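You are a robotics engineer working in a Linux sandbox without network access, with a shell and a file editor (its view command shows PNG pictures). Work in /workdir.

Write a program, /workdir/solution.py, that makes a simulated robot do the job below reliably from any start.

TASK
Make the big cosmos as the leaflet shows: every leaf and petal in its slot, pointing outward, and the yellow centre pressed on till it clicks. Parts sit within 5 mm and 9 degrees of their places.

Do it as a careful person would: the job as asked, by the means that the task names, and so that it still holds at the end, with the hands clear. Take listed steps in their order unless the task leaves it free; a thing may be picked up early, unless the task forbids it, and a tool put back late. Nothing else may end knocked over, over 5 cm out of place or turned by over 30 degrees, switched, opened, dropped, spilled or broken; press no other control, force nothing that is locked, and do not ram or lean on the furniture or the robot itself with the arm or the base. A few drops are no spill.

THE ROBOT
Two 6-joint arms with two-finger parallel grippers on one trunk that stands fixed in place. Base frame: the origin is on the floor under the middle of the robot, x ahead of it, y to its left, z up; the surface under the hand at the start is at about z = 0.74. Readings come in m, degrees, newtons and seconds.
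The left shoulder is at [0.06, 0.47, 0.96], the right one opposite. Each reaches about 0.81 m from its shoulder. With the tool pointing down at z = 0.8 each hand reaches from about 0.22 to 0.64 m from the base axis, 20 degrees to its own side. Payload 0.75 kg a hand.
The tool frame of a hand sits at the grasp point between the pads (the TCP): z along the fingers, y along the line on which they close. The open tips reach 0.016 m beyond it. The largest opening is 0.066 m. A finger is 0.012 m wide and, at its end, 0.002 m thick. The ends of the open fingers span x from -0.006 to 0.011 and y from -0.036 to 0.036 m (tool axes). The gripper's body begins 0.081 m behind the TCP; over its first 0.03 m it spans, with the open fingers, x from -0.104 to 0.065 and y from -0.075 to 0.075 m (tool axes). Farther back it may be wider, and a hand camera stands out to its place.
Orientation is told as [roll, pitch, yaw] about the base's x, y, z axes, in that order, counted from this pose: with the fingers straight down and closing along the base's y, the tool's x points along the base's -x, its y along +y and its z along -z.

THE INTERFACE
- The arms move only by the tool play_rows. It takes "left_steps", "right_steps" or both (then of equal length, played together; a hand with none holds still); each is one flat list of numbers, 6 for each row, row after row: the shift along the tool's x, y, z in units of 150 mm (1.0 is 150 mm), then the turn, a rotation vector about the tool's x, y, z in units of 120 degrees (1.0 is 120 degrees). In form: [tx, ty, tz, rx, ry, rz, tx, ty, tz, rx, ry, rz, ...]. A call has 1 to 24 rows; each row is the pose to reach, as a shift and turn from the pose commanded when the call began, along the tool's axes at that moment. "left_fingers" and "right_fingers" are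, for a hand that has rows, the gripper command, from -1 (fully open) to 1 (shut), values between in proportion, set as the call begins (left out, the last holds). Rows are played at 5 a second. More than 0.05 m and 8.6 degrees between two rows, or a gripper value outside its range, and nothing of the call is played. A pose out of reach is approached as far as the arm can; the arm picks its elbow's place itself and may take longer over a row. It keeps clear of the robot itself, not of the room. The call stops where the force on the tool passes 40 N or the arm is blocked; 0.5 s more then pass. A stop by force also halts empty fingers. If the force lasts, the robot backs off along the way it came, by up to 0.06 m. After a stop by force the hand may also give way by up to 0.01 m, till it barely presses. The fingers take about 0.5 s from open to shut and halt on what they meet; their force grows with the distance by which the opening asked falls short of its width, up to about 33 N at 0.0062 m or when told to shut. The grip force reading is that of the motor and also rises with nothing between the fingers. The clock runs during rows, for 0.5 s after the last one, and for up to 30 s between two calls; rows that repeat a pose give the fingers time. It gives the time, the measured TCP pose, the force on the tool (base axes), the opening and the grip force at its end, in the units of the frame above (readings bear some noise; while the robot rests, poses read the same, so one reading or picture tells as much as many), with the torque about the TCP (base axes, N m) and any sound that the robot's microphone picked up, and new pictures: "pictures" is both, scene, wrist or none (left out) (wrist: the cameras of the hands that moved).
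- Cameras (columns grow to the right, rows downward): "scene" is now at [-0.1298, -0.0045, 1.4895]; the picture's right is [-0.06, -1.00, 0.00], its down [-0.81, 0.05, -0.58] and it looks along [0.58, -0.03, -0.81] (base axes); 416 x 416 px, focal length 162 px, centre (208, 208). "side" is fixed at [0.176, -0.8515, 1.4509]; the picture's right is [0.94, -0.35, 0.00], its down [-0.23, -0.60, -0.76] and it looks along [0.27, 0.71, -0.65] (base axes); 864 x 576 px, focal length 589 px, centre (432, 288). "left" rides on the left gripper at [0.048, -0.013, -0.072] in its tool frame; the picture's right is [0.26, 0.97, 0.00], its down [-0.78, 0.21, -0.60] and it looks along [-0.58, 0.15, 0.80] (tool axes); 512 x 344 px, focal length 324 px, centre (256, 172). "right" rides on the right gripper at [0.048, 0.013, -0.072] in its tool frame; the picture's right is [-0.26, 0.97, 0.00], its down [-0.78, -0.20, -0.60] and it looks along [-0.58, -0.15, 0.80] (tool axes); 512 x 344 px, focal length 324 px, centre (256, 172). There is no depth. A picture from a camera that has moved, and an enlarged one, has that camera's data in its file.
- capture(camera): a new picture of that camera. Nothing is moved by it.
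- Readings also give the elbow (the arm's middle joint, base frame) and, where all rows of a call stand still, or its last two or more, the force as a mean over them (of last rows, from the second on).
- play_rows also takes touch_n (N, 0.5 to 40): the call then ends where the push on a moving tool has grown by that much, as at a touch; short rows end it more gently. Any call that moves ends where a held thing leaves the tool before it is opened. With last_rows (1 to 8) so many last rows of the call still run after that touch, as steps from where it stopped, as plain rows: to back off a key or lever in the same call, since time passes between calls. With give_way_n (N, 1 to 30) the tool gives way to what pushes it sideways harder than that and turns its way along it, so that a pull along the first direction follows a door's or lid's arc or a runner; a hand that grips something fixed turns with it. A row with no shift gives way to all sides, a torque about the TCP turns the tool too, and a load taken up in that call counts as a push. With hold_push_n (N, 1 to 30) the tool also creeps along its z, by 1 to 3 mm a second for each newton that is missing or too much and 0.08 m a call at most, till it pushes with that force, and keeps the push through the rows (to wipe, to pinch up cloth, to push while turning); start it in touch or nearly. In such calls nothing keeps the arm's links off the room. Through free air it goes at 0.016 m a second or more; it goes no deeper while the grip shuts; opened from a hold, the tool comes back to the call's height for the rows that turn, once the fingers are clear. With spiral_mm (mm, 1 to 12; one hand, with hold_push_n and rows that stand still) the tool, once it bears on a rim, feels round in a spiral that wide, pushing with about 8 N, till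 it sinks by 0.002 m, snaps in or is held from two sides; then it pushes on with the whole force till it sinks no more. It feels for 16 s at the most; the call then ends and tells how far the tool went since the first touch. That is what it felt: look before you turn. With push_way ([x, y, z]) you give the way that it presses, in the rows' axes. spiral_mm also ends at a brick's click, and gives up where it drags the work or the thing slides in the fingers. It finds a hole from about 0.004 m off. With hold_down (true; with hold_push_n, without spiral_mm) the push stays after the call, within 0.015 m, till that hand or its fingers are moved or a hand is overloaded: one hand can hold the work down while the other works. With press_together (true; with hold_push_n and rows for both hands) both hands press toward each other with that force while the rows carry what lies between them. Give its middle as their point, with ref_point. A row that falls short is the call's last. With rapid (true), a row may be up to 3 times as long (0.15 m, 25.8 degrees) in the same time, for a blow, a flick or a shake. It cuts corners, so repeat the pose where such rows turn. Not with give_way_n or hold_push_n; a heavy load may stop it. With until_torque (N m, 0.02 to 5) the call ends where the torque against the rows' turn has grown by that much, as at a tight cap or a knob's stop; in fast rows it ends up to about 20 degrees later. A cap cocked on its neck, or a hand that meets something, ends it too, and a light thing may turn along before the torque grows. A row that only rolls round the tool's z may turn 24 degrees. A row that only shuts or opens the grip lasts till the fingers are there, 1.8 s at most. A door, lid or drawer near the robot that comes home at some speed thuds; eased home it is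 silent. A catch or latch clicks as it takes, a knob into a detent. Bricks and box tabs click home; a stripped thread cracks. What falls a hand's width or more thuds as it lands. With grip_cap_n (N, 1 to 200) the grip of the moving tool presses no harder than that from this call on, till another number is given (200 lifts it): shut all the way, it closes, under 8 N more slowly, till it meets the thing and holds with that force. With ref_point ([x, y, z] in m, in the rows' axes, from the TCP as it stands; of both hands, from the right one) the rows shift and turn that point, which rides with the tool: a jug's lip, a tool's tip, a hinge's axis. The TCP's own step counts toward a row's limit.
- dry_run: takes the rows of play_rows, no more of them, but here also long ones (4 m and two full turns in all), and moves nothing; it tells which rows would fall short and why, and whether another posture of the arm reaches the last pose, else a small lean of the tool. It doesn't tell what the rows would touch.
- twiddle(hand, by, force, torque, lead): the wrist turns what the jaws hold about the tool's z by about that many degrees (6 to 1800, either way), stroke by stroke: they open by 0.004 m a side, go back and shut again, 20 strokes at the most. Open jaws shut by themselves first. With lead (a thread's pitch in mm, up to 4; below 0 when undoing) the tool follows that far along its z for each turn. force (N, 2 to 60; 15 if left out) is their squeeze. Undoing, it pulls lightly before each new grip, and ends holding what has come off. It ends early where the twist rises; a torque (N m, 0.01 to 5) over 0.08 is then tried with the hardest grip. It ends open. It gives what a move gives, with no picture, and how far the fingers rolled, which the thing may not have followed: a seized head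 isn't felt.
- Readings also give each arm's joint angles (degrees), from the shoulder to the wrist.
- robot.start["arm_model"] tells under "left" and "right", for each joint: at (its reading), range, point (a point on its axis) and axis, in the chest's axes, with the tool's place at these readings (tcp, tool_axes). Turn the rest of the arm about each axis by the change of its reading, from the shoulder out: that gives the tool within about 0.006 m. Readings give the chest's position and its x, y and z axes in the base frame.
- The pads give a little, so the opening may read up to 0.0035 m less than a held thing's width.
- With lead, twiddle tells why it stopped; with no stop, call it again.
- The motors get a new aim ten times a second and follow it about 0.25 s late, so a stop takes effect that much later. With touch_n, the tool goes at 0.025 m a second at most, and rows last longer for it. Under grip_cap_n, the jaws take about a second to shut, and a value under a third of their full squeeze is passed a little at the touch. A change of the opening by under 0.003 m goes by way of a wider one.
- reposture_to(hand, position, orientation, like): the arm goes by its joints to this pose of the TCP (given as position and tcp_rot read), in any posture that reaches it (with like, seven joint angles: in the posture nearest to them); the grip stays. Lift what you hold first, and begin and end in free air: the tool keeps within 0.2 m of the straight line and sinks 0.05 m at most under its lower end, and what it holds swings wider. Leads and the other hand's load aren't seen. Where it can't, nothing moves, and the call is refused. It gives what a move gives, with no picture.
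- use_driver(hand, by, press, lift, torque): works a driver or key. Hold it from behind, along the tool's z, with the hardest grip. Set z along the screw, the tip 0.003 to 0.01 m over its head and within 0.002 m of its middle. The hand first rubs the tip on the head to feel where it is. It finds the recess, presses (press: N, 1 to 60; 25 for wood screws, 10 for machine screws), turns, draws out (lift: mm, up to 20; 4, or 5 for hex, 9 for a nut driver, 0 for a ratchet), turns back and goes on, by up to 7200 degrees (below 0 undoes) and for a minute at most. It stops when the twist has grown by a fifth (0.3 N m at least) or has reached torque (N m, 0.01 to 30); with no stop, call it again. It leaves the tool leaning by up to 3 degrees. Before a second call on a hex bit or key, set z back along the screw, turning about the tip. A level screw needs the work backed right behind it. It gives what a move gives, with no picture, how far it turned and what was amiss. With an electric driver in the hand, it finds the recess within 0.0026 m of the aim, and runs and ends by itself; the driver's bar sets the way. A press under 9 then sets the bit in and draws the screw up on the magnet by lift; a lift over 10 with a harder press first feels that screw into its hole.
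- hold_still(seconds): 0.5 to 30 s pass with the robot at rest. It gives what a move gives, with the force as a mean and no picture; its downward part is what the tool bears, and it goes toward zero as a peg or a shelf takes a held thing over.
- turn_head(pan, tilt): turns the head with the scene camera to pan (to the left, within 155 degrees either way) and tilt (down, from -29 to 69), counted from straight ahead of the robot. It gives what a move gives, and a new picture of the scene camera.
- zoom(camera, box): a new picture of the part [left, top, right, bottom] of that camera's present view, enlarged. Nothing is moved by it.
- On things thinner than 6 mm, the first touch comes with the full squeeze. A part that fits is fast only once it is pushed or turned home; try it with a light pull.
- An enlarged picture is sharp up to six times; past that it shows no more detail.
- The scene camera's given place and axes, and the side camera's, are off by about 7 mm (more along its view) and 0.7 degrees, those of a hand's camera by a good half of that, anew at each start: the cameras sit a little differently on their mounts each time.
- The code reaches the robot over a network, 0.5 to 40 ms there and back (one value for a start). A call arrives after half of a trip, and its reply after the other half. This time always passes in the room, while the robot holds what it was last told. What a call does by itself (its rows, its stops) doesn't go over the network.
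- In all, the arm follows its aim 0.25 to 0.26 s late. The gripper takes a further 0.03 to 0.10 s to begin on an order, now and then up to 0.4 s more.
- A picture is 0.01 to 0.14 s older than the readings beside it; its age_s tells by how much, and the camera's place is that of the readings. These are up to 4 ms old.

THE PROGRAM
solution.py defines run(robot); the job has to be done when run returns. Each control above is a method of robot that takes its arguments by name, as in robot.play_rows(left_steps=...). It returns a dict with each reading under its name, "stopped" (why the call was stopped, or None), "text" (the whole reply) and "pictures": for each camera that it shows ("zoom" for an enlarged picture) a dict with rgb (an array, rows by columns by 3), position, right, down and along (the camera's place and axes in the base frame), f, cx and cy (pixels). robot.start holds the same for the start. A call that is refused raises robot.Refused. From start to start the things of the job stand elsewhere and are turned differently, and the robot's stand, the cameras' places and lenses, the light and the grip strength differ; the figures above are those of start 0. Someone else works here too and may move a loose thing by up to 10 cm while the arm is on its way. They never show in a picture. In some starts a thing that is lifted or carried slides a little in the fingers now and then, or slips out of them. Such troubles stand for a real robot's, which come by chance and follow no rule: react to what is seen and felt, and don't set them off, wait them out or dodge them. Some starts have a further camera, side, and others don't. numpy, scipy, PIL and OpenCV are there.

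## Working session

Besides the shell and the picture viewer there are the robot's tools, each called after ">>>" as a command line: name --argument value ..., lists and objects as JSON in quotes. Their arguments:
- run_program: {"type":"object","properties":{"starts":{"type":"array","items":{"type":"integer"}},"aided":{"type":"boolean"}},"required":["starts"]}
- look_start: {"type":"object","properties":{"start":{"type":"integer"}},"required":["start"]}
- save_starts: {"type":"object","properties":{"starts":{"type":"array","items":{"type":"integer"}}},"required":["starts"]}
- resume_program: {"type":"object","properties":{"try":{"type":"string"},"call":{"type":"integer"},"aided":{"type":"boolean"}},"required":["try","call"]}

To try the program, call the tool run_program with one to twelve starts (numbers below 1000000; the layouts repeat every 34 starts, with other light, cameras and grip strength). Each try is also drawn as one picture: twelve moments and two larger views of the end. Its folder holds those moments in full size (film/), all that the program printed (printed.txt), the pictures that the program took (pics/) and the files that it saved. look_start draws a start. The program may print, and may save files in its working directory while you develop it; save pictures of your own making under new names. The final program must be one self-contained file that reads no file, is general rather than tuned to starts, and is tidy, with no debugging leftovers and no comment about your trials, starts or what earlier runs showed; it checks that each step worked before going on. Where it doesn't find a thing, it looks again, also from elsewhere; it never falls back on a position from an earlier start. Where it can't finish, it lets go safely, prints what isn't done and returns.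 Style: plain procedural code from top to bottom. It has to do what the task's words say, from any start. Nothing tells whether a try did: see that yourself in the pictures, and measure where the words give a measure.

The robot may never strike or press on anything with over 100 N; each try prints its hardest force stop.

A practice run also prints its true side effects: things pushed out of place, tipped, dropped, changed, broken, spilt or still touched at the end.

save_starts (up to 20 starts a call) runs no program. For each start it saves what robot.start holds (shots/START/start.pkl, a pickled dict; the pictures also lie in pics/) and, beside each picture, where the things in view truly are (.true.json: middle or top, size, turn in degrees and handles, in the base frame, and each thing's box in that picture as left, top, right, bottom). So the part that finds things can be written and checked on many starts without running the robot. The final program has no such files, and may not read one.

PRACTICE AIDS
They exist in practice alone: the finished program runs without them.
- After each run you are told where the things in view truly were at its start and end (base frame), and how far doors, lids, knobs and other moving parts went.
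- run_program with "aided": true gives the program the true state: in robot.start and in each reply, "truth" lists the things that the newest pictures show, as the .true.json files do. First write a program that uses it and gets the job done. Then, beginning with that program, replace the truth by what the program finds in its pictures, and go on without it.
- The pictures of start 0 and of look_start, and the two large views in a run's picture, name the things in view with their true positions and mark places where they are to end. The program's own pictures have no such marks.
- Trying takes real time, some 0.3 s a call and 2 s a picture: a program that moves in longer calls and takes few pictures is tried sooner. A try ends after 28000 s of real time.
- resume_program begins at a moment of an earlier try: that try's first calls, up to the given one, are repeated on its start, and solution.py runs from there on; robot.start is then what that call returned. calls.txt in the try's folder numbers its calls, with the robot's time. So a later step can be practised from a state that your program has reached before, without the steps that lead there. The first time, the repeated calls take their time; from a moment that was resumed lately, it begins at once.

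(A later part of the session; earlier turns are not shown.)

```bash
cd /workdir; cat src/g_act.py
```

```text
# ---------------------------------------------------------------- looking with a hand's camera

OPEN, EMPTY = 0.066, 0.001
GAIN = 0.5


def use(job, arm):
    """Get the other arm out of this one's way."""
    for other in job.arms:
        if other is not arm:
            park(other)


def height_near(job, point):
    """How high the hand must pass within its own length of the point."""
    return ground_of(job, job.stand).fine[(norm(CELLS - point[:2]) < 0.2) & (CELLS[..., 0] > BEAM_X)].max() + 0.03


def see_part(job, arm, view, part):
    """Find a part anew near where it is thought to be. Gives its pose as this arm reckons."""
    def rating(found):
        step = gap(part.pose @ pivot, found[0] @ pivot)
        return found[1] - 5 * norm(step[:2]) - 0.1 * min(norm(step[3:]), 0.5)

    kind, pivot, view = part.kind, shift(*MIDDLE[part.kind]), Record(**{**vars(view), "T": nudged(view.T, -arm.offset)})
    T, fit = polish(lambda poses: part_score(view, kind, poses @ inv(pivot)), part.pose @ pivot,
                    spread_of((7, 7, 2), 0 if kind == "centre" else 3), 9, 250)
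    T, met = fit_part([view], kind, T @ inv(pivot), spread_of(2, 3), (2.5, 1.5, 0.8))
    found = [(T, 0.7 * fit + 0.3 * met), *find_parts(view, kind, 2, place_of(part), 0.04)]
    found = [(T, score) for T, score in found if score > 0.45]
    if not found:
        raise Trouble(f"the {kind} part is not where it was seen")
    T = max(found, key=rating)[0]
    return nudged(nudged(part.pose, (T - part.pose)[:3, 3]) if kind == "centre" else T, arm.offset)


def follow_part(arm, earlier, kind, T, mm, degrees):
    """The pose of a part that is near the pose T. An earlier view from elsewhere helps to tell its tilt."""
    def score(poses):
        return part_score(view, kind, poses @ inv(pivot)) + 0.5 * part_score(earlier, kind, poses @ inv(pivot))

    def fit(start):
        found, met = fit_part([view], kind, start, spread_of(mm, degrees), (4, 3, 2, 1.2, 0.8, 0.6), T[2, 2] < 0.985)
        return found, met, met + 0.5 * score(found[None] @ pivot)[0]

    view, pivot = look(arm), shift(*MIDDLE[kind])
    turns = (0,) if kind == "centre" else (0.5, 2, 3) if mm > 4 else (0.5,)
    starts = [polish(score, T @ pivot, spread_of(mm, k * degrees), 10, 250)[0] @ inv(pivot) for k in turns]
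    fits = [fit(start) for start in (T, *starts)]
    if max(met for _, met, _ in fits) < 0.8:
        steps = mm * box(*[np.linspace(-3, 3, 13)] * 3)
        scores = part_score(view, kind, nudged(T, steps)) - 5 * norm(steps)
        fits += [fit(nudged(T, step)) for step in steps[np.argsort(-scores)[:8]]]
    T, met, _ = max(fits, key=lambda fit: fit[2])
    if met < 0.45:
        raise Trouble(f"the {kind} part was lost from sight")
    return T


def see_held(arm, views, loosely=False, with_tab=True):
    """Mend the pose of the held part from these views. Gives the share of its edges that were met."""
    def score(steps):
        return part_score(views[0], kind, pad @ steps @ inv(pad) @ T)

    def fit(step, freedom, reaches=(4, 3, 2, 1.2, 0.8, 0.5, 0.4)):
        found, met = fit_part(views, kind, pad @ step @ inv(pad) @ T, freedom * play_room, reaches, with_tab)
        return found, met, met - min(0.01 * norm(gap(T @ HEAD, found @ HEAD) / spread_of(1, 2)), 0.15)

    kind, tool = arm.kind, views[0].tool
    T, pad = tool @ arm.held, tool @ shift(*PAD) @ shift(0, 0, -0.005)
    play_room = spread_of(1, 2) if kind in ("leaf", "centre") else spread_of((1, 0.3, 1), (0.6, 2, 0.6))
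    swung = turn("y", np.arange(-40, 41, 4) * DEG * (kind != "centre"))
    fits = [fit(swung[10], 1, (2, 1.2, 0.8, 0.5, 0.4))]
    if loosely or fits[0][1] < (0.75 if with_tab or kind == "leaf" else 0.5):
        near = [polish(score, step, 2.5 * play_room, 8, 250)[0] for step in (swung[10], swung[score(swung).argmax()])]
        fits += [fit(step, 2.5) for step in (*near, *swung[8:13:2])]
    if with_tab and max(met for _, met, _ in fits) < 0.6:
        fits += [fit(polish(score, step, spread_of(5, 12 * (kind != "centre")), 10, 400)[0], 3) for step in swung[::4]]
    T, arm.met, _ = max(fits, key=lambda fit: fit[2])
    arm.held = inv(tool) @ T
    return arm.met


def see_stand(job, arm, views, loosely=False):
    """Mend the stand's pose as this arm reckons it. Any lean that it shows tells what the wrist's joints are off."""
    tool, fresh, stand = views[0].tool, arm.stand is None, stand_for(job, arm)
    if arm.kind:
        views = [hide(view, pieces_at(arm.kind, tool @ arm.held), int(view.f / 130)) for view in views]
    fits = [] if loosely else [fit_stand(views, stand, job.filled, spread_of(2, 0.4), (3, 2, 1.2, 0.8, 0.5))]
    if loosely or fits[0][1] < 0.42:
        fits += [fit_stand(views, start, job.filled, spread_of(5, 3 if loosely else 1), (5, 4, 3, 2, 1.2, 0.8, 0.5))
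                 for start in (stand, *(track_stand(views[0], stand, job.filled, mm)[0] for mm in (4, 9)))]
    stand, met = max(fits, key=lambda fit: fit[1])
    if met < (0.42 if loosely else 0.25) or norm(gap(job.stand, stand) / spread_of(40, 14)) > 1:
        raise Trouble("the stand is not where it was seen")
    q = joints_for(arm, told(arm))
    axes = np.array([gap(tool_for(arm, q), tool_for(arm, q + step))[3:] / 1e-4 for step in 1e-4 * np.eye(6)[3:]])
    error = gap(stand, job.stand)[3:] * [0, 0, fresh * (0.5 if arm.tuned else 1)] + np.cross(stand[:3, 2], UP)
    change = np.linalg.solve(axes @ axes.T + 0.02 * np.eye(3), axes @ error)
    arm.twist = np.clip(arm.twist + np.r_[0, 0, 0, change], -7 * DEG, 7 * DEG)
    arm.stand = reading(arm) @ inv(tool) @ stand
    if not arm.tuned:
        arm.tuned, arm.offset = True, gap(job.stand, arm.stand)[:3]
    return met


def stand_for(job, arm):
    return nudged(job.stand, arm.offset) if arm.stand is None else arm.stand


def visit_stand(job, arm, like):
    """Have a look at the stand with an empty hand."""
    travel(arm, nudged(viewing_pose(job, arm, job.stand[:3, 3], like, 0.18), arm.offset), opening=OPEN)
    see_stand(job, arm, [look(arm)], loosely=True)


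# ---------------------------------------------------------------- taking and setting down

def close_in(arm, T):
    """Bring the tool the last millimetres to T, as near as it gets."""
    glide(arm, drawn_back(T, 0.005), GAIN)
    for _ in range(3):
        if (missing := glide(arm, T, GAIN)) < 1.5 * MM:
            break
    if missing > 4 * MM:
        raise Trouble(f"something is in the {arm.name} hand's way")


def squared(held, G):
    """How a part lies in the hand once the pads have centred it and turned it square for the grip G."""
    across = held[:3, :3] @ G[:3, 1]
    held = nudged(shift(*PAD), np.r_[0, 0, 0, np.cross(across, [0, 1, 0])]) @ shift(*-PAD) @ held
    return nudged(held, [0, -carry(held @ G, PAD[None])[0, 1], 0])


def lies_otherwise(job, part, T):
    """Whether a close look shows a part turned too far for the chosen grip. If so, its pose is mended."""
    if norm(gap(part.pose, T)[3:]) < 14 * DEG:
        return False
    if part.score < SEEN_CLOSELY:
        job.failed.pop()
    part.pose, part.score = nudged(T, place_of(part) - middle_of(part.kind, T)), SEEN_CLOSELY
    return True


def take(job, pick):
    """Look at a part and pick it up, unless it turns out to lie otherwise than the grip was chosen for."""
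    arm, part, kind = pick.arm, pick.part, pick.part.kind
    use(job, arm)
    if not arm.tuned and norm((job.stand[:3, 3] - arm.shoulder)[:2]) < 0.68:
        visit_stand(job, arm, reading(arm))
    job.failed.append(pick)
    view_from = viewing_pose(job, arm, place_of(part), part.pose @ pick.pose, 0.2)
    travel(arm, nudged(view_from, arm.offset), opening=OPEN)
    first = hide(look(arm), stand_pieces(nudged(job.stand, arm.offset), job.filled), 4)
    T = see_part(job, arm, first, part)
    if lies_otherwise(job, part, T):
        return
    travel(arm, drawn_back(T @ pick.pose, 0.035), height_near(job, place_of(part)))
    for _ in range(3):
        before, T = T, follow_part(arm, first, kind, T, 6, 3)
        if lies_otherwise(job, part, T):
            return
        if norm((T - before)[:3] @ pick.pose @ np.r_[PAD, 1]) < 0.007:
            break
        glide(arm, drawn_back(T @ pick.pose, 0.03), GAIN)
    glide(arm, drawn_back(T @ pick.pose, 0.016), GAIN, opening=max(pick.opening, 0.04))
    T = follow_part(arm, first, kind, T, 3, 2)
    arm.offset += 0.5 * (np.clip(middle_of(kind, T) - place_of(part), -0.025, 0.025) - arm.offset)
    glide(arm, drawn_back(T @ pick.pose, 0.01), GAIN, opening=pick.opening)
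    close_in(arm, T @ pick.pose)
    held = squared(inv(reading(arm)) @ T, GRIPS[kind].poses[pick.grip])
    if grip(arm, 0) < EMPTY:
        raise Trouble(f"the fingers missed the {kind} part")
    arm.kind, arm.held = kind, held
    job.parts = [other for other in job.parts if other is not part]
    glide(arm, raised(reading(arm), 0.045), stride=0.012)
    if see_held(arm, [look(arm)], loosely=True) < 0.4 or opening_of(arm) < EMPTY:
        raise Trouble(f"the {kind} part is not in the hand as it should be")
    job.failed = [other for other in job.failed if not same_part(other.part, part)]


def well_held(arm):
    """Whether the part lies in the fingers so that it can go into its slot."""
    low, high = {"leaf": (0.0365, 0.0415), "centre": (0.035, 0.0395)}.get(arm.kind, (0.009, 0.0123))
    return low < opening_of(arm) < high and arm.met > 0.5 and fit_to_insert(arm.kind, inv(arm.held))


def let_go(arm, opening, distance):
    arm.kind = None
    grip(arm, opening)
    glide(arm, drawn_back(reading(arm), distance), stride=0.02)


def set_down(job, arm):
    """Lay the held part on a free spot, and ease the fingers off it so that it doesn't keel over."""
    release, spot, risk = choose_spot(job, arm)
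    T = nudged(release, arm.offset) @ inv(arm.held)
    travel(arm, raised(T, 0.025))
    glide(arm, raised(T, 0.008), GAIN)
    if opening_of(arm) < EMPTY:
        raise Trouble(f"the {arm.kind} part has left the hand")
    unsure = risk > 0.4 or arm.met < 0.5
    glide(arm, raised(T, 0 if unsure else -0.004), stride=0.003, touch_n=20)
    relax(arm)
    job.parts.append(Record(kind=arm.kind, pose=spot, score=0.9))
    job.stale, arm.kind = job.stale or unsure, None
    grip(arm, opening_of(arm) + 0.004)
    let_go(arm, OPEN if unsure else min(opening_of(arm) + 0.016, OPEN), 0.045)


def slide_stand(job):
    """Take the stand by its boss, ease its weight and slide it to the goal."""
    goal, job.goal, job.stale = job.goal, None, True
    choice = stand_grips(job, goal)
    if choice is None:
        raise Trouble("the stand can't be slid there")
    arm, G = choice
    use(job, arm)
    visit_stand(job, arm, job.stand @ G)
    travel(arm, drawn_back(arm.stand @ G, 0.04), TABLE + STAND_H + 0.05, opening=0.028)
    see_stand(job, arm, [look(arm)], loosely=True)
    glide(arm, drawn_back(arm.stand @ G, 0.018), GAIN)
    close_in(arm, arm.stand @ G)
    if abs(grip(arm, 0) - 2 * BOSS_R) > 0.003:
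        raise Trouble("the fingers missed the stand's boss")
    path = nudged(slide_path(job, goal), gap(job.stand, arm.stand)) @ G
    for other in job.arms:
        other.stand = None
    glide(arm, raised(path[0], 0.02), stride=0.005)
    rows = [within_reach(arm, raised(T, 0.02)) for A, B in zip(path, path[1:]) for T in line(A, B, 0.01)]
    drive(arm, joints_for(arm, np.array(rows)))
    glide(arm, path[-1], stride=0.004)
    relax(arm)
    job.stand = goal
    let_go(arm, 0.028, 0.04)


# ---------------------------------------------------------------- putting a part into its slot

FIRST_LOOK = {"leaf": (LEAF_LOOK, 0, 0.125), "large": (-0.055, 0, 0.05), "small": (-0.042, 0, 0.06)}
AIM = {"leaf": (1.4 * MM, -0.3 * MM), "large": (-0.8 * MM, 0), "small": (-1.5 * MM, 0)}
NUDGES = np.array([(0, 0), (0, 0), (-1.3, 0), (1.5, 0), (0, 1.5), (0, -1.5), (-2.6, 0), (2.8, 0)]) * MM


def holding(arm, slot, x, y, z):
    """The tool pose that holds the part square to the slot, at that place from its mouth."""
    return arm.stand @ slot @ shift(x, y, z) @ inv(arm.held)


def tab_at(arm, slot):
    return (inv(arm.stand @ slot) @ reading(arm) @ arm.held)[:3, 3]


def see_both(job, arm, loosely=False, zoom_on=None):
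    """Look at the held part and the stand; closely too, if a point is given."""
    views = [look(arm)] + ([] if zoom_on is None else [look(arm, zoom_on, 0.03)])
    in_front = [carry(arm.stand, piece) for piece in (BOSS, PEG)] if arm.kind == "small" and not loosely else []
    held_views = [hide(view, in_front, int(view.f / 200)) for view in views[:1 if arm.kind == "leaf" else 2]]
    if see_held(arm, held_views) < 0.35 or opening_of(arm) < EMPTY:
        raise Trouble(f"the {arm.kind} part has left the hand")
    see_stand(job, arm, views, loosely)


def beside_peg(arm, stand, slot, side, height):
    """The tool pose that holds the centre to one side of the peg, which it would hide from above."""
    T = stand @ slot @ shift(0, 0, height) @ inv(arm.held)
    return nudged(T, (0.038 * side * T[:3, 1] + 0.3 * (height - 0.02) * T[:3, 0]) * [1, 1, 0])


def see_from_both_sides(job, arm, slot):
    """Find the peg. Errors of the two looks cancel."""
    stands = []
    for side in (1, -1):
        glide(arm, beside_peg(arm, arm.stand, slot, side, 0.025), GAIN)
        see_both(job, arm)
        stands.append(arm.stand)
    arm.stand = nudged(stands[0], gap(*stands) / 2)


def push_in(arm, slot, nudge):
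    """Lower the tab into the slot till it bears on something. Tells whether it went home."""
    held = arm.held
    sink_onto(arm, held[:3, 3], (arm.stand @ slot @ shift(*nudge))[:3, 3], 0.005)
    for depth, least in ((None, -0.009), (0.008, 0.002), (0.013, 0.006), (DEPTH + 0.006, DEPTH - 0.004)):
        if depth:
            glide(arm, holding(arm, slot, *nudge, -depth), stride=0.003)
        if arm.kind == "leaf" and depth != 0.013 or depth == DEPTH + 0.006:
            see_held(arm, [look(arm)], with_tab=False)
        swung = norm(gap(held, arm.held)[3:])
        if -tab_at(arm, slot)[2] < least or swung > (14 if depth else 4) * DEG:
            return False
    return True


def feed_in(job, arm, slot):
    """Take aim and try till the tab goes into the slot. Tells whether it did."""
    kind, mouth, aim = arm.kind, (arm.stand @ slot)[:3, 3], AIM[arm.kind]
    if kind != "leaf":
        glide(arm, holding(arm, slot, 0, 0, 0.042), GAIN)
    for nudge in NUDGES:
        if kind == "leaf":
            glide(arm, holding(arm, slot, LEAF_LOOK, 0, 0.012), GAIN)
            see_both(job, arm, zoom_on=mouth)
        glide(arm, holding(arm, slot, 0, 0, 0.018), GAIN)
        glide(arm, holding(arm, slot, 0, 0, 0.009), GAIN)
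        see_both(job, arm, zoom_on=None if kind == "leaf" else mouth + [0, 0, 0.012])
        if not well_held(arm):
            break
        for _ in range(3):
            if norm(tab_at(arm, slot) - [0, 0, 0.009]) > 0.005:
                glide(arm, holding(arm, slot, 0, 0, 0.009), GAIN)
        if push_in(arm, slot, aim + nudge):
            return True
        tab, eye = tab_at(arm, slot), (inv(arm.stand @ slot) @ reading(arm) @ arm.mount)[:3, 3]
        if kind != "leaf" and abs(tab[2]) < 0.007:  # resting on the disc, it shows the error along the line of sight
            aim = tab[2] * eye[:2] / max(eye[2], norm(eye[:2])) - [0.5 * MM, 0]
        glide(arm, raised(reading(arm), 0.014 - tab[2]), stride=0.008)
        if not fit_to_insert(kind, inv(arm.held)):
            break
    return False


def press_on(job, arm, slot):
    """Set the centre on its peg and press till it clicks. Tells whether it did."""
    for nudge in NUDGES:
        see_from_both_sides(job, arm, slot)
        if not well_held(arm):
            break
        for height in (0.016, 0.008):
            glide(arm, holding(arm, slot, 0, 0, height), GAIN)
        arm.heard = ""
        sink_onto(arm, arm.held[:3, 3], (arm.stand @ slot @ shift(*nudge, -0.002))[:3, 3], 0.005)
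        for depth, least in ((0.008, -0.002), (0.012, 0.002), (0.017, 0.003), (0.023, 0.004), (0.03, 0.004)):
            glide(arm, holding(arm, slot, *nudge, -depth), stride=0.003)
            if "snap" in arm.heard:
                return True
            if -tab_at(arm, slot)[2] < least:
                break
        glide(arm, raised(reading(arm), 0.023 - tab_at(arm, slot)[2]), stride=0.008)
    return False


def insert(job, arm, index, spin):
    """Put the held part into its place, let go, and see that it sits."""
    kind, slot = arm.kind, SLOTS[arm.kind][index] @ spin
    job.misses[kind][index], job.may_slide, stand = job.misses[kind][index] + 1, True, stand_for(job, arm)
    travel(arm, beside_peg(arm, stand, slot, 1, 0.05) if kind == "centre"
           else stand @ slot @ shift(*FIRST_LOOK[kind]) @ inv(arm.held))
    see_both(job, arm, loosely=True)
    if not well_held(arm) or not (press_on if kind == "centre" else feed_in)(job, arm, slot):
        glide(arm, raised(reading(arm), 0.03))
        return set_down(job, arm)
    for _ in range(3):
        relax(arm)
        width, job.filled[kind][index] = opening_of(arm), True
        let_go(arm, width + 0.009, 0.04)
        if kind == "centre" or (proud := stands_proud(job, arm, kind, index)) < 3 * MM:
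            job.dead_ends, job.stale = [], job.stale or job.filled[kind].all()
            return
        glide(arm, drawn_back(holding(arm, slot, 0, 0, proud - DEPTH), 0.02), GAIN, opening=width + 0.012)
        close_in(arm, holding(arm, slot, 0, 0, proud - DEPTH))
        grip(arm, 0)
        glide(arm, holding(arm, slot, 0, 0, -DEPTH - 0.008), stride=0.003)
    raise Trouble(f"the {kind} part does not go all the way in")


def stands_proud(job, arm, kind, index):
    """How far a part that was let go stands out of its slot."""
    grip(arm, OPEN)
    view = look(arm)
    see_stand(job, arm, [view])
    seat = view.tool @ inv(reading(arm)) @ arm.stand @ SEATS[kind][index]
    starts = seat @ shift(0, 0, np.array([0, 4, 8, 11]) * MM) @ turn("y", np.array([3, 4, 6, 10]) * DEG)
    fits = [fit_part([view], kind, start, spread_of((1, 1, 2), (2, 3, 2)), (2.5, 2, 1.2, 0.8, 0.6), False)
            for start in starts]
    T, met = max(fits, key=lambda fit: fit[1] - 5 * norm((fit[0] - seat)[:3, 3]))
    error = gap(np.eye(4), inv(seat) @ T)
    if met < 0.35 or norm(error[:2]) > 0.006:
        job.filled[kind][index] = False
        raise Trouble(f"the {kind} part is not in its slot")
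    return error[2]
```

```bash
cd /workdir; cat src/h_run.py
```

```text
# ---------------------------------------------------------------- the job

MOST_STEPS, MOST_TROUBLES, MOST_DEAD_ENDS = 200, 25, 7


def survey(job):
    for arm in job.arms:
        park(arm)
    before = job.stand
    take_stock(job, scene_view(job))
    job.stale = False
    if before is None or norm(gap(before, job.stand) * [1, 1, 1, 0.1, 0.1, 0.1]) > 0.025:
        job.goal, job.may_slide = None, True
        for arm in job.arms:
            arm.stand = None


def glance(job, kind, point):
    """What a hand's camera finds of this kind round a point, from a side picked at random."""
    arm = job.arms[int(point[1] < 0)]
    use(job, arm)
    like = shift(*point) @ turn("z", RANDOM.uniform(-2, 2) - arm.side * 0.5) @ DOWN
    travel(arm, nudged(viewing_pose(job, arm, point, like, 0.25), arm.offset), opening=OPEN)
    view = look(arm)
    view = hide(Record(**{**vars(view), "T": nudged(view.T, -arm.offset)}), stand_pieces(job.stand, job.filled), 6)
    return [Record(kind=kind, pose=settled(job, kind, T, view.T[:3, 3]),
                   score=score - 0.2 * (1 - in_sight(view, carry(T, BODY[kind])).mean()))
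            for T, score in find_parts(view, kind, 2) if at_cells(bulk(job.cells), middle_of(kind, T)) < 0.6]


def search(job, kind):
    """Look for a missing part again: from the head, then with the hands wherever it may be."""
    survey(job)
    if sure_parts(job, kind):
        return
    x, y = grid((0.38, 0.56), (0.1, 0.3, 0.5, -0.1, -0.3, -0.5))
    points = [*(place_of(hint) for hint in sorted(job.hints, key=lambda hint: -hint.score) if hint.kind == kind),
              *carry(shift(*job.stand[:3, 3]), rings((90, -115), count=4)), *np.c_[x, y, 0 * x + TABLE]]
    best = None
    while points and (best is None or belief(job, best) < SURE):
        point = points.pop(0)
        for part in glance(job, kind, point):
            if belief(job, part) > (0.5 if best is None else belief(job, best)):
                best, points = part, [place_of(part)] + points
    if best is None:
        job.dead_ends.append(job.stand)
        job.goal = choose_goal(job, True)
        raise Trouble(f"a {kind} part is nowhere to be seen")
    best.score, job.stale = SEEN_CLOSELY, True
    job.parts = [part for part in job.parts if part.kind != kind] + best_parts(job, kind, job.parts + [best])


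def recover(job):
    """After any trouble: forget what is not truly held, get the hands clear, and look at everything anew."""
    job.shaken, job.stale = False, True
    for pick in job.failed:
        pick.part.score = min(pick.part.score, SURE)
    for arm in job.arms:
        if opening_of(arm) < EMPTY:
            arm.kind = None
        if not arm.parked:
            if not arm.kind:
                grip(arm, min(opening_of(arm) + 0.015, OPEN))
            play(arm, line(arm.aim, drawn_back(arm.aim, 0.035), 0.02))


def step(job):
    kind, arm = phase_of(job), next((arm for arm in job.arms if arm.kind), None)
    if arm:
        use(job, arm)
        seat = choose_seat(job, arm) if arm.kind == kind and job.goal is None and well_held(arm) else None
        return insert(job, arm, *seat) if seat else set_down(job, arm)
    if job.goal is None and not sure_parts(job, kind):
        return search(job, kind)
    pick = next_pick(job)
    return take(job, pick) if pick else slide_stand(job)


def finish(job):
    """Leave the hands empty and clear, and tell what isn't done."""
    for arm in job.arms:
        for action in (lambda: recover(job) if job.shaken else None, lambda: set_down(job, arm) if arm.kind else None,
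                       lambda: park(arm)):
            try:
                action()
            except (Trouble, job.robot.Refused) as trouble:
                print(trouble)
    for kind, filled in job.filled.items():
        if missing := (~filled | job.lost.get(kind, False)).sum():
            print(f"not done: {missing} of {len(filled)} {kind} parts are not in place")


def run(robot):
    job = Record(robot=robot, arms=[make_arm(robot, name) for name in ("left", "right")], boxes=None, cells=None,
                 tilt=50, stand=None, goal=None, may_slide=True, parts=[], hints=[], failed=[], dead_ends=[],
                 lost={}, backdrop=np.nan, stale=True, shaken=False,
                 filled={kind: np.zeros(len(slots), bool) for kind, slots in SLOTS.items()},
                 misses={kind: np.zeros(len(slots)) for kind, slots in SLOTS.items()})
    work(job)


def work(job):
    troubles = 0
    for _ in range(MOST_STEPS):
        try:
            if job.shaken:
                recover(job)
            if job.stale:
                survey(job)
            if phase_of(job) is None or len(job.dead_ends) > MOST_DEAD_ENDS:
                break
            step(job)
        except (Trouble, job.robot.Refused) as trouble:
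            print(trouble)
            job.shaken, troubles = True, troubles + 1
            if troubles > MOST_TROUBLES:
                break
    finish(job)
```

```bash
cd /workdir; cat mk.sh; cat dev/trace.py; cat dev/off.py; cat tools/ex.py tools/sl.py tools/hd.py; ls runs | tail -12
```

```text
#!/bin/bash
# usage: mk.sh experiment.py : builds solution.py from src + debug helpers + experiment
cd /workdir; cat src/*.py dev/dbg.py "$@" > solution.py; python -m py_compile solution.py


# ---- development tracing (not part of the final program)
import traceback
_T0 = time.time(); _OUT = open("dev.txt", "w"); _JOB = []; _LAST = []
def say(*a, end="\n"): print(*a, file=_OUT, end=end, flush=True)
def _simt(): return max(a.reply["time_s"] for a in _JOB[0].arms) if _JOB else 0
def snap(tag, view, sets):
    LOG.append(dict(tag=tag, jpg=cv2.imencode(".jpg", np.clip(view.rgb[..., ::-1], 0, 255).astype("u1"), [1, 88])[1],
                    px=[project(view, P).astype("f2") for P in sets], T=view.T, f=view.f, centre=view.centre, tool=view.tool,
                    raw=getattr(view, "name", None), clear=np.packbits(view.clear > .5)))
    LOG[-1]["clear"] = None
    return f"#{len(LOG) - 1}"
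def _wrap(name, after=None, before=None):
    f = globals()[name]
    def g(*a, **k):
        c = before(*a, **k) if before else None
        r = f(*a, **k)
        if after: after(r, c, *a, **k)
        return r
    globals()[name] = g
_MET = {}; _FITS = []
_wrap("look", lambda r, c, *a: _LAST.append(r) or _LAST.__delitem__(slice(0, -2)))
_wrap("fit_part", lambda r, c, *a, **k: _MET.update(part=r[1], P=r[0], kind=a[1]) or _FITS.append(r) or _FITS.__delitem__(slice(0, -4)))
_SFITS = []
_wrap("fit_stand", lambda r, c, *a, **k: _SFITS.append(r) or _MET.update(stand=max(f[1] for f in _SFITS), S=max(_SFITS, key=lambda f: f[1])[0]))
_wrap("track_stand", lambda r, c, *a, **k: _MET.update(track=r[1]))
_wrap("find_parts", lambda r, c, *a, **k: _MET.update(found=[round(s, 2) for _, s in r]))
def _head(text):
    say(f"\n[{time.time() - _T0:.0f}s/{_simt():.0f}] {text}", end=" ")
def _stock(r, c, job, view):
    _JOB[:] = [job]
    _head("SURVEY " + snap("survey", view, [carry(job.stand, stand_edges(job.filled, (inv(job.stand) @ view.T)[:3, 3])[0])] + [outline(view, p.kind, p.pose) for p in job.parts]))
    say("stand", (job.stand[:2, 3] / MM).round(), round(heading(job.stand) / DEG), " ".join(f"{p.kind[:2]}{p.score:.2f}" for p in job.parts), end="")
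    for k in RIMS:
        if job.lost[k].any(): say(" !! LOST", k, job.lost[k], end="")
    LOG[-1]["job"] = pickle.dumps({k: v for k, v in vars(job).items() if k not in ("robot", "arms", "failed", "fixed", "backdrop")})
_wrap("take_stock", _stock)
def _g(G): return f"{np.degrees(np.arctan2(-G[0, 2], -G[2, 2])):.0f}{'f' if G[1, 1] < 0 else ''}{(G @ shift(*PAD))[:3, 3] / MM}"
_wrap("take", before=lambda job, p: _head(f"TAKE {p.arm.name} {p.part.kind} {(p.part.pose[:2, 3] / MM).round()} up{(p.part.pose[2, :3] * 100).astype(int)} grip{p.grip} {_g(GRIPS[p.part.kind].poses[p.grip])} askew{norm(gap(p.pose, GRIPS[p.part.kind].poses[p.grip])[3:]) / DEG:.0f} cost{p.cost:.2f} w{norm(wrist_of(p.arm, p.part.pose @ p.pose)):.3f}"))
_wrap("see_part", lambda r, c, job, arm, view, part: say("see", snap("see", _LAST[-1], [outline(_LAST[-1], part.kind, r)]), _MET["found"], show(gap(nudged(part.pose, arm.offset) @ HEAD, r @ HEAD)).round(), end=" "))
_wrap("follow_part", lambda r, c, arm, first, kind, T, *a: say("fol", snap("follow", _LAST[-1], [outline(_LAST[-1], kind, r)]), round(_MET["part"], 2), show(gap(T @ HEAD, r @ HEAD)).round(), end=" "))
_close = close_in
def close_in(arm, T):
    try: _close(arm, T)
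    finally: say("at", show(gap(reading(arm) @ shift(*PAD), T @ shift(*PAD)))[:3], end=" ")
_wrap("grip", lambda r, c, arm, o: o == 0 and say(f"shut{r / MM:.1f}", end=" "))
_wrap("see_held", lambda r, c, arm, views, loosely=False, with_tab=True: say("held", snap("held", views[0], [outline(views[0], arm.kind, views[0].tool @ arm.held)]), round(r, 2), _g(inv(arm.held)) if loosely else "", "d", show(gap(c, arm.held))[[0, 1, 2, 4]], LOG[-1].update(prior=c, held=arm.held, kind=arm.kind, opening=opening_of(arm), tint=arm.tint) or "", end=" "), lambda arm, *a, **k: arm.held)
def _stand(r, c, job, arm, views, loosely=False):
    for v in views: n = snap("stand", v, [carry(_MET["S"], stand_edges(job.filled, (inv(_MET["S"]) @ v.T)[:3, 3])[0])] + ([outline(v, arm.kind, v.tool @ arm.held)] if arm.kind else []))
    say("stand", n, round(r, 2), show(gap(c, arm.stand))[[0, 1, 2, 5]], f"tw{arm.twist[3:] / DEG}" if loosely else "", end=" ")
_wrap("see_stand", _stand, lambda job, arm, *a, **k: _SFITS.clear() or stand_for(job, arm))
_wrap("choose_spot", lambda r, c, job, arm: say(f"risk{r[2]:.1f}", end=" "))
_wrap("unflip", before=lambda arm: say("UNFLIP", arm.reply[arm.name + "_joint angles"], end=" "))
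_wrap("set_down", lambda r, c, job, arm: say((job.parts[-1].pose[:3, 3] / MM).round(), round(heading(job.parts[-1].pose) / DEG), end=""), lambda job, arm: _head("SET DOWN"))
_wrap("slide_stand", before=lambda job: _head(f"SLIDE to {(job.goal[:2, 3] / MM).round()} {heading(job.goal) / DEG:.0f}"))
_wrap("insert", before=lambda job, arm, i, spin: _head(f"INSERT {arm.kind} {i} w{norm(wrist_of(arm, job.stand @ SEATS[arm.kind][i] @ spin @ inv(arm.held))):.3f}"))
def _push(arm, slot, n): _MET["slot"] = slot; say("\n    PUSH from", tab_at(arm, slot) / MM, _truth(arm, slot), end=" ")
def _truth(arm, slot, kind=None):
    if "truth" not in arm.reply: return ""
    tr = arm.robot.capture(camera="scene")["truth"]; S = [true_pose(t) for t in tr if t["name"] == "flower stand"]
    P = [inv(S[0] @ slot) @ true_pose(t) for t in tr if S and KIND.get(t["name"]) == (kind or arm.kind)]
    return "T" + str(show(gap(np.eye(4), min(P, key=lambda T: norm(T[:3, 3]))))) if P else ""
_wrap("push_in", lambda r, c, arm, slot, n: say("=>", r, tab_at(arm, slot) / MM, _truth(arm, slot), end=" "), _push)
_wrap("sink_onto", lambda r, c, arm, *a: say("sunk", tab_at(arm, _MET["slot"]) / MM, f"{(arm.reply['time_s'] - c) / .7 - 1.3:.0f}x", end=" "), lambda arm, *a: arm.reply["time_s"])
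_wrap("stands_proud", lambda r, c, job, arm, kind, i: say("SEAT", snap("seat", _LAST[-1], [outline(_LAST[-1], kind, _FITS[0][0])] + [outline(_LAST[-1], kind, max(_FITS, key=lambda t: t[1])[0])]), [round(f[1], 2) for f in _FITS], f"proud {r / MM:.1f}", _truth(arm, SEATS[kind][i], kind), end=""))
_wrap("press_on", lambda r, c, job, arm, slot: say("PRESS =>", r, tab_at(arm, slot) / MM, end=" "), lambda job, arm, slot: _MET.update(slot=slot))
_wrap("search", before=lambda job, kind: _head("SEARCH " + kind))
_wrap("glance", lambda r, c, job, kind, p: say("\n   glance", (p / MM).round(), snap("glance", _LAST[-1], [outline(_LAST[-1], kind, nudged(q.pose, job.arms[int(p[1] < 0)].offset)) for q in r]), [round(float(q.score), 2) for q in r], end=""))
def _played(r, c, arm, aims, *a, **k):
    t = [l for l in arm.reply["text"].split("\n") if not l.startswith(("time_s", "left_", "right_", "chest", "head")) and "allow a turn" not in l and "stops so far" not in l and "is played at" not in l]
    qa, qr = joints_for(arm, aims[-1]), joints_for(arm, told(arm))
    if t or abs(qa - qr - SAG).max() > 3 * DEG: say("\n      [[", t, "aim", qa / DEG, "lag", (qa - qr) / DEG, "sag", arm.sag / DEG, "]]", end=" ")
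_wrap("play", _played)
def _trouble(self, *a):
    Exception.__init__(self, *a)
    say("\n  !!", *a, _MET.get("found"), {k: round(v, 2) for k, v in _MET.items() if k in ("part", "stand", "track")}, snap("trouble", _LAST[-1], []) if _LAST else "", end="")
Trouble.__init__ = _trouble
_run = run
_step = step
LIMIT = dict(steps=999, secs=4000)
RESUME = {}
class _Counted:
    n = 0
    def __init__(self, robot): self.r = robot
    def __getattr__(self, name):
        f = getattr(self.r, name)
        if name in ("start", "Refused"): return f
        def g(**k):
            _Counted.n += 1
            return f(**k)
        return g
_STATES = {}
def _dump(job):
    import copy
    j = copy.copy(job); j.robot = None; j.fixed = None; j.backdrop = np.nan; j.arms = [copy.copy(a) for a in job.arms]
    j.cells = job.cells.astype("u1")
    j.failed = [Record(**{**vars(p), "arm": j.arms[int(p.arm.side < 0)]}) for p in job.failed]
    for a in j.arms: a.robot = None; a.reply = {k: v for k, v in a.reply.items() if k not in ("pictures", "arm_model")}
    import zlib
    _STATES[_Counted.n] = zlib.compress(pickle.dumps(j))
def step(job):
    LIMIT["steps"] -= 1
    if LIMIT["steps"] < 0 or time.time() - _T0 > LIMIT["secs"] or phase_of(job) == LIMIT.get("phase"): raise SystemError("limit")
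    _dump(job); say(f"  @{_Counted.n}", end="")
    _step(job)
def run(robot):
    robot = _Counted(robot)
    try:
        if RESUME:
            import zlib, base64
            key = min(RESUME, key=lambda k: abs(k[0] - robot.start["time_s"]) + 100 * norm(np.array(k[1]) - robot.start["left_position"]))
            _Counted.n = key[2]
            job = pickle.loads(zlib.decompress(base64.b64decode(RESUME[key]))); job.robot = robot; job.cells = job.cells.astype(int); job.fixed = heights_of(job.cells); job.backdrop = np.nan; job.hints = []; job.lost = {}
            for a in job.arms: a.robot = robot
            _JOB[:] = [job]; _head(f"RESUMED {key[2]}")
            work(job)
        else: _run(robot)
    except SystemError: pass
    except BaseException: say(traceback.format_exc()); raise
    finally: _head("END"); save(); pickle.dump(_STATES, open("states.pkl", "wb"))
import glob,sys,json
sys.path.insert(0,'/workdir/tools')
from mont import mont
for f in sorted(glob.glob('/workdir/src/*.py'))+['/workdir/dev/dbg.py']: exec(compile(open(f).read(),f,'exec'))
def load(path): return pickle.load(open(path,'rb'))
MOS=(0,1,2,5,6,7,9,11,13,15,16,18)
def mosaic(s):
    p=load(f'/workdir/runs/013_start{s}/log.pkl')[0]['picture']
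    class R:
        k=0
        def zoom(self,**kw): self.k+=1; return {'pictures':{'zoom':{**p,'rgb':p['rgb'][:,416*self.k-416:416*self.k]}}}
    return scene_view(Record(robot=R(),boxes=[0]*4))
def truth(s):
    t=json.load(open(f'/workdir/shots/{s}/pics/000_scene.true.json')); return t['things'] if isinstance(t,dict) else t
def fake_job():
    arms=[Record(name=n,side=s,shoulder=np.array([.06,.47*s,.96]),kind=None,offset=np.zeros(3)) for n,s in (('left',1),('right',-1))]
    return Record(arms=arms,filled={k:np.zeros(len(v),bool) for k,v in SLOTS.items()},stand=None,parts=[],hints=[],lost={},failed=[],backdrop=np.nan,cells=None,tumbled=False,goal=None)
def map_image(job,k=2):
    H=piled(job.fixed,[carry(job.stand,BASE)]+stand_pieces(job.stand,job.filled)+[q for p in job.parts for q in pieces_at(p.kind,p.pose)])
    im=cv2.applyColorMap(np.clip(((H-TABLE)/.16)**.6*255,0,255).astype('u1'),cv2.COLORMAP_TURBO); im[job.cells==VOID]=0
    return cv2.resize(im[::-1,::-1],None,fx=k,fy=k,interpolation=cv2.INTER_NEAREST)[25*k:-25*k,50*k:-50*k].copy()
def log_of(run): return pickle.load(open(sorted(glob.glob(f'/workdir/runs/{run}*/log.pkl'))[0],'rb'))
def rebuilt(L,i,opening=None):
    e=L[i]; rgb=cv2.imdecode(e['jpg'],1)[...,::-1]
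    tint=e.get('tint') if e['tool'] is not None else tint_of(rgb[:,624:1248])
    if tint is None:
        mount=inv(e['tool'])@e['T']; same=[h['tint'] for h in L if 'tint' in h and h['tool'] is not None and norm((inv(h['tool'])@h['T']-mount)[:3,3])<1e-4]
        tint=same[0] if same else tint_of(rgb)
    T=e['T']; v=make_view(dict(rgb=rgb,right=T[:3,0],down=T[:3,1],along=T[:3,2],position=T[:3,3],f=e['f'],cx=e['centre'][0],cy=e['centre'][1]),tint)
    v.rgb=rgb.astype('f4'); v.tool=e['tool']
    if v.tool is None: return v
    o=opening or e.get('opening',.066)
    return hide(v,[carry(v.tool,(FINGER+[0,o/2,0])*[1,s,1]) for s in (1,-1)],int(v.f/130))
def pose_from(e,kind,k=0):
    rim=RIMS[kind]; P=segments([(a,b,3) for half in (rim,rim*[1,-1,1]) for a,b in zip(half,half[1:])])[0]
    u=e['px'][k].astype('f8')[-len(P):]; K=np.array([[e['f'],0,e['centre'][0]],[0,e['f'],e['centre'][1]],[0,0,1.]])
    ok,r,t=cv2.solvePnP(P,u,K,None,flags=cv2.SOLVEPNP_SQPNP); r,t=cv2.solvePnPRefineLM(P,u,K,None,r,t)
    T=np.eye(4); T[:3,:3]=cv2.Rodrigues(r)[0]; T[:3,3]=t[:,0]; return e['T']@T
def job_at(run,i):
    job=Record(**pickle.loads(log_of(run)[i]['job'])); job.arms=fake_job().arms; job.failed=[]; job.fixed=heights_of(job.cells); return job
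import sys,re,glob
# ex.py RUN a b [width]: steps whose snapshot numbers lie in a..b, without the noise
t=open(sorted(glob.glob(f'/workdir/runs/{sys.argv[1]}*/dev.txt'))[0]).read(); a,b=int(sys.argv[2]),int(sys.argv[3]); w=int(sys.argv[4]) if len(sys.argv)>4 else 900
t=re.sub(r"\n\s*\[\[ \['stops so far[^\]]*\] aim.*?\]\] ",' ',t)
t=re.sub(r"\n\s*\[\[ \['(\w+) hand out of reach.*?\((row \d+: )?(.{0,40}).*?\]\] ",r' <OOR \3>',t)
t=re.sub(r"\n\s*\[\[ (\[.*?\]) aim (\[.*?\]) lag (\[.*?\]).*?\]\] ",r' <\1 lag\3>',t).replace("'stops so far","'st")
t=re.sub(r' +',' ',t).replace('[ ','[').replace('. ',' ').replace('.]',']').replace(' ]',']').replace('-0 ','0 ').replace('-0]','0]')
last=0
for s in re.split(r'\n(?=\[\d+s/)',t):
    n=[int(x) for x in re.findall(r'#(\d+)',s)]
    if n: last=n[-1]
    if (n and n[-1]>=a and n[0]<=b) or (not n and a<=last<=b): print('\n'.join(l[:w] for l in s.split('\n')))
import sys,pickle,cv2,numpy as np,glob
sys.path.insert(0,'/workdir/tools')
from mont import mont
# usage: sl.py run selection(tags, numbers or a:b) cols width [x]
L=pickle.load(open(sorted(glob.glob(f'/workdir/runs/{sys.argv[1]}*/log.pkl'))[0],'rb')); sel=sys.argv[2].split(','); ims=[]
for i,e in enumerate(L):
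    if any((':' in s and int(s.split(':')[0])<=i<int(s.split(':')[1])) or s==e['tag'] or s==str(i) for s in sel):
        im=cv2.imdecode(e['jpg'],1); k=int(sys.argv[4])/im.shape[1]; im=cv2.resize(im,None,fx=k,fy=k,interpolation=cv2.INTER_CUBIC)
        if len(sys.argv)<6:
            for P,c in zip(e['px'],[(255,0,0),(0,255,255),(0,0,255),(0,255,0),(255,255,0)]*9):
                for u in np.clip(np.nan_to_num(P.astype('f4'))*k,-9999,9999): cv2.circle(im,(int(u[0]),int(u[1])),1,c,-1)
        cv2.putText(im,f"{i} {e['tag']}",(4,18),0,.6,(0,255,255),2); ims.append(im)
mont(ims,'/workdir/tmp/a.png',int(sys.argv[3]),int(sys.argv[4]))
import sys; sys.path.insert(0,'/workdir/tools')
from ed import *
A,B,C,D,E,F,G,H=[f'src/{n}.py' for n in 'a_geom b_model c_vision d_motion e_world f_plan g_act h_run'.split()]
027_start6
027_start7
028_start34
028_start35
028_start36
028_start38
028_start39
028_start40
028_start42
028_start50
028_start51
028_start52
```

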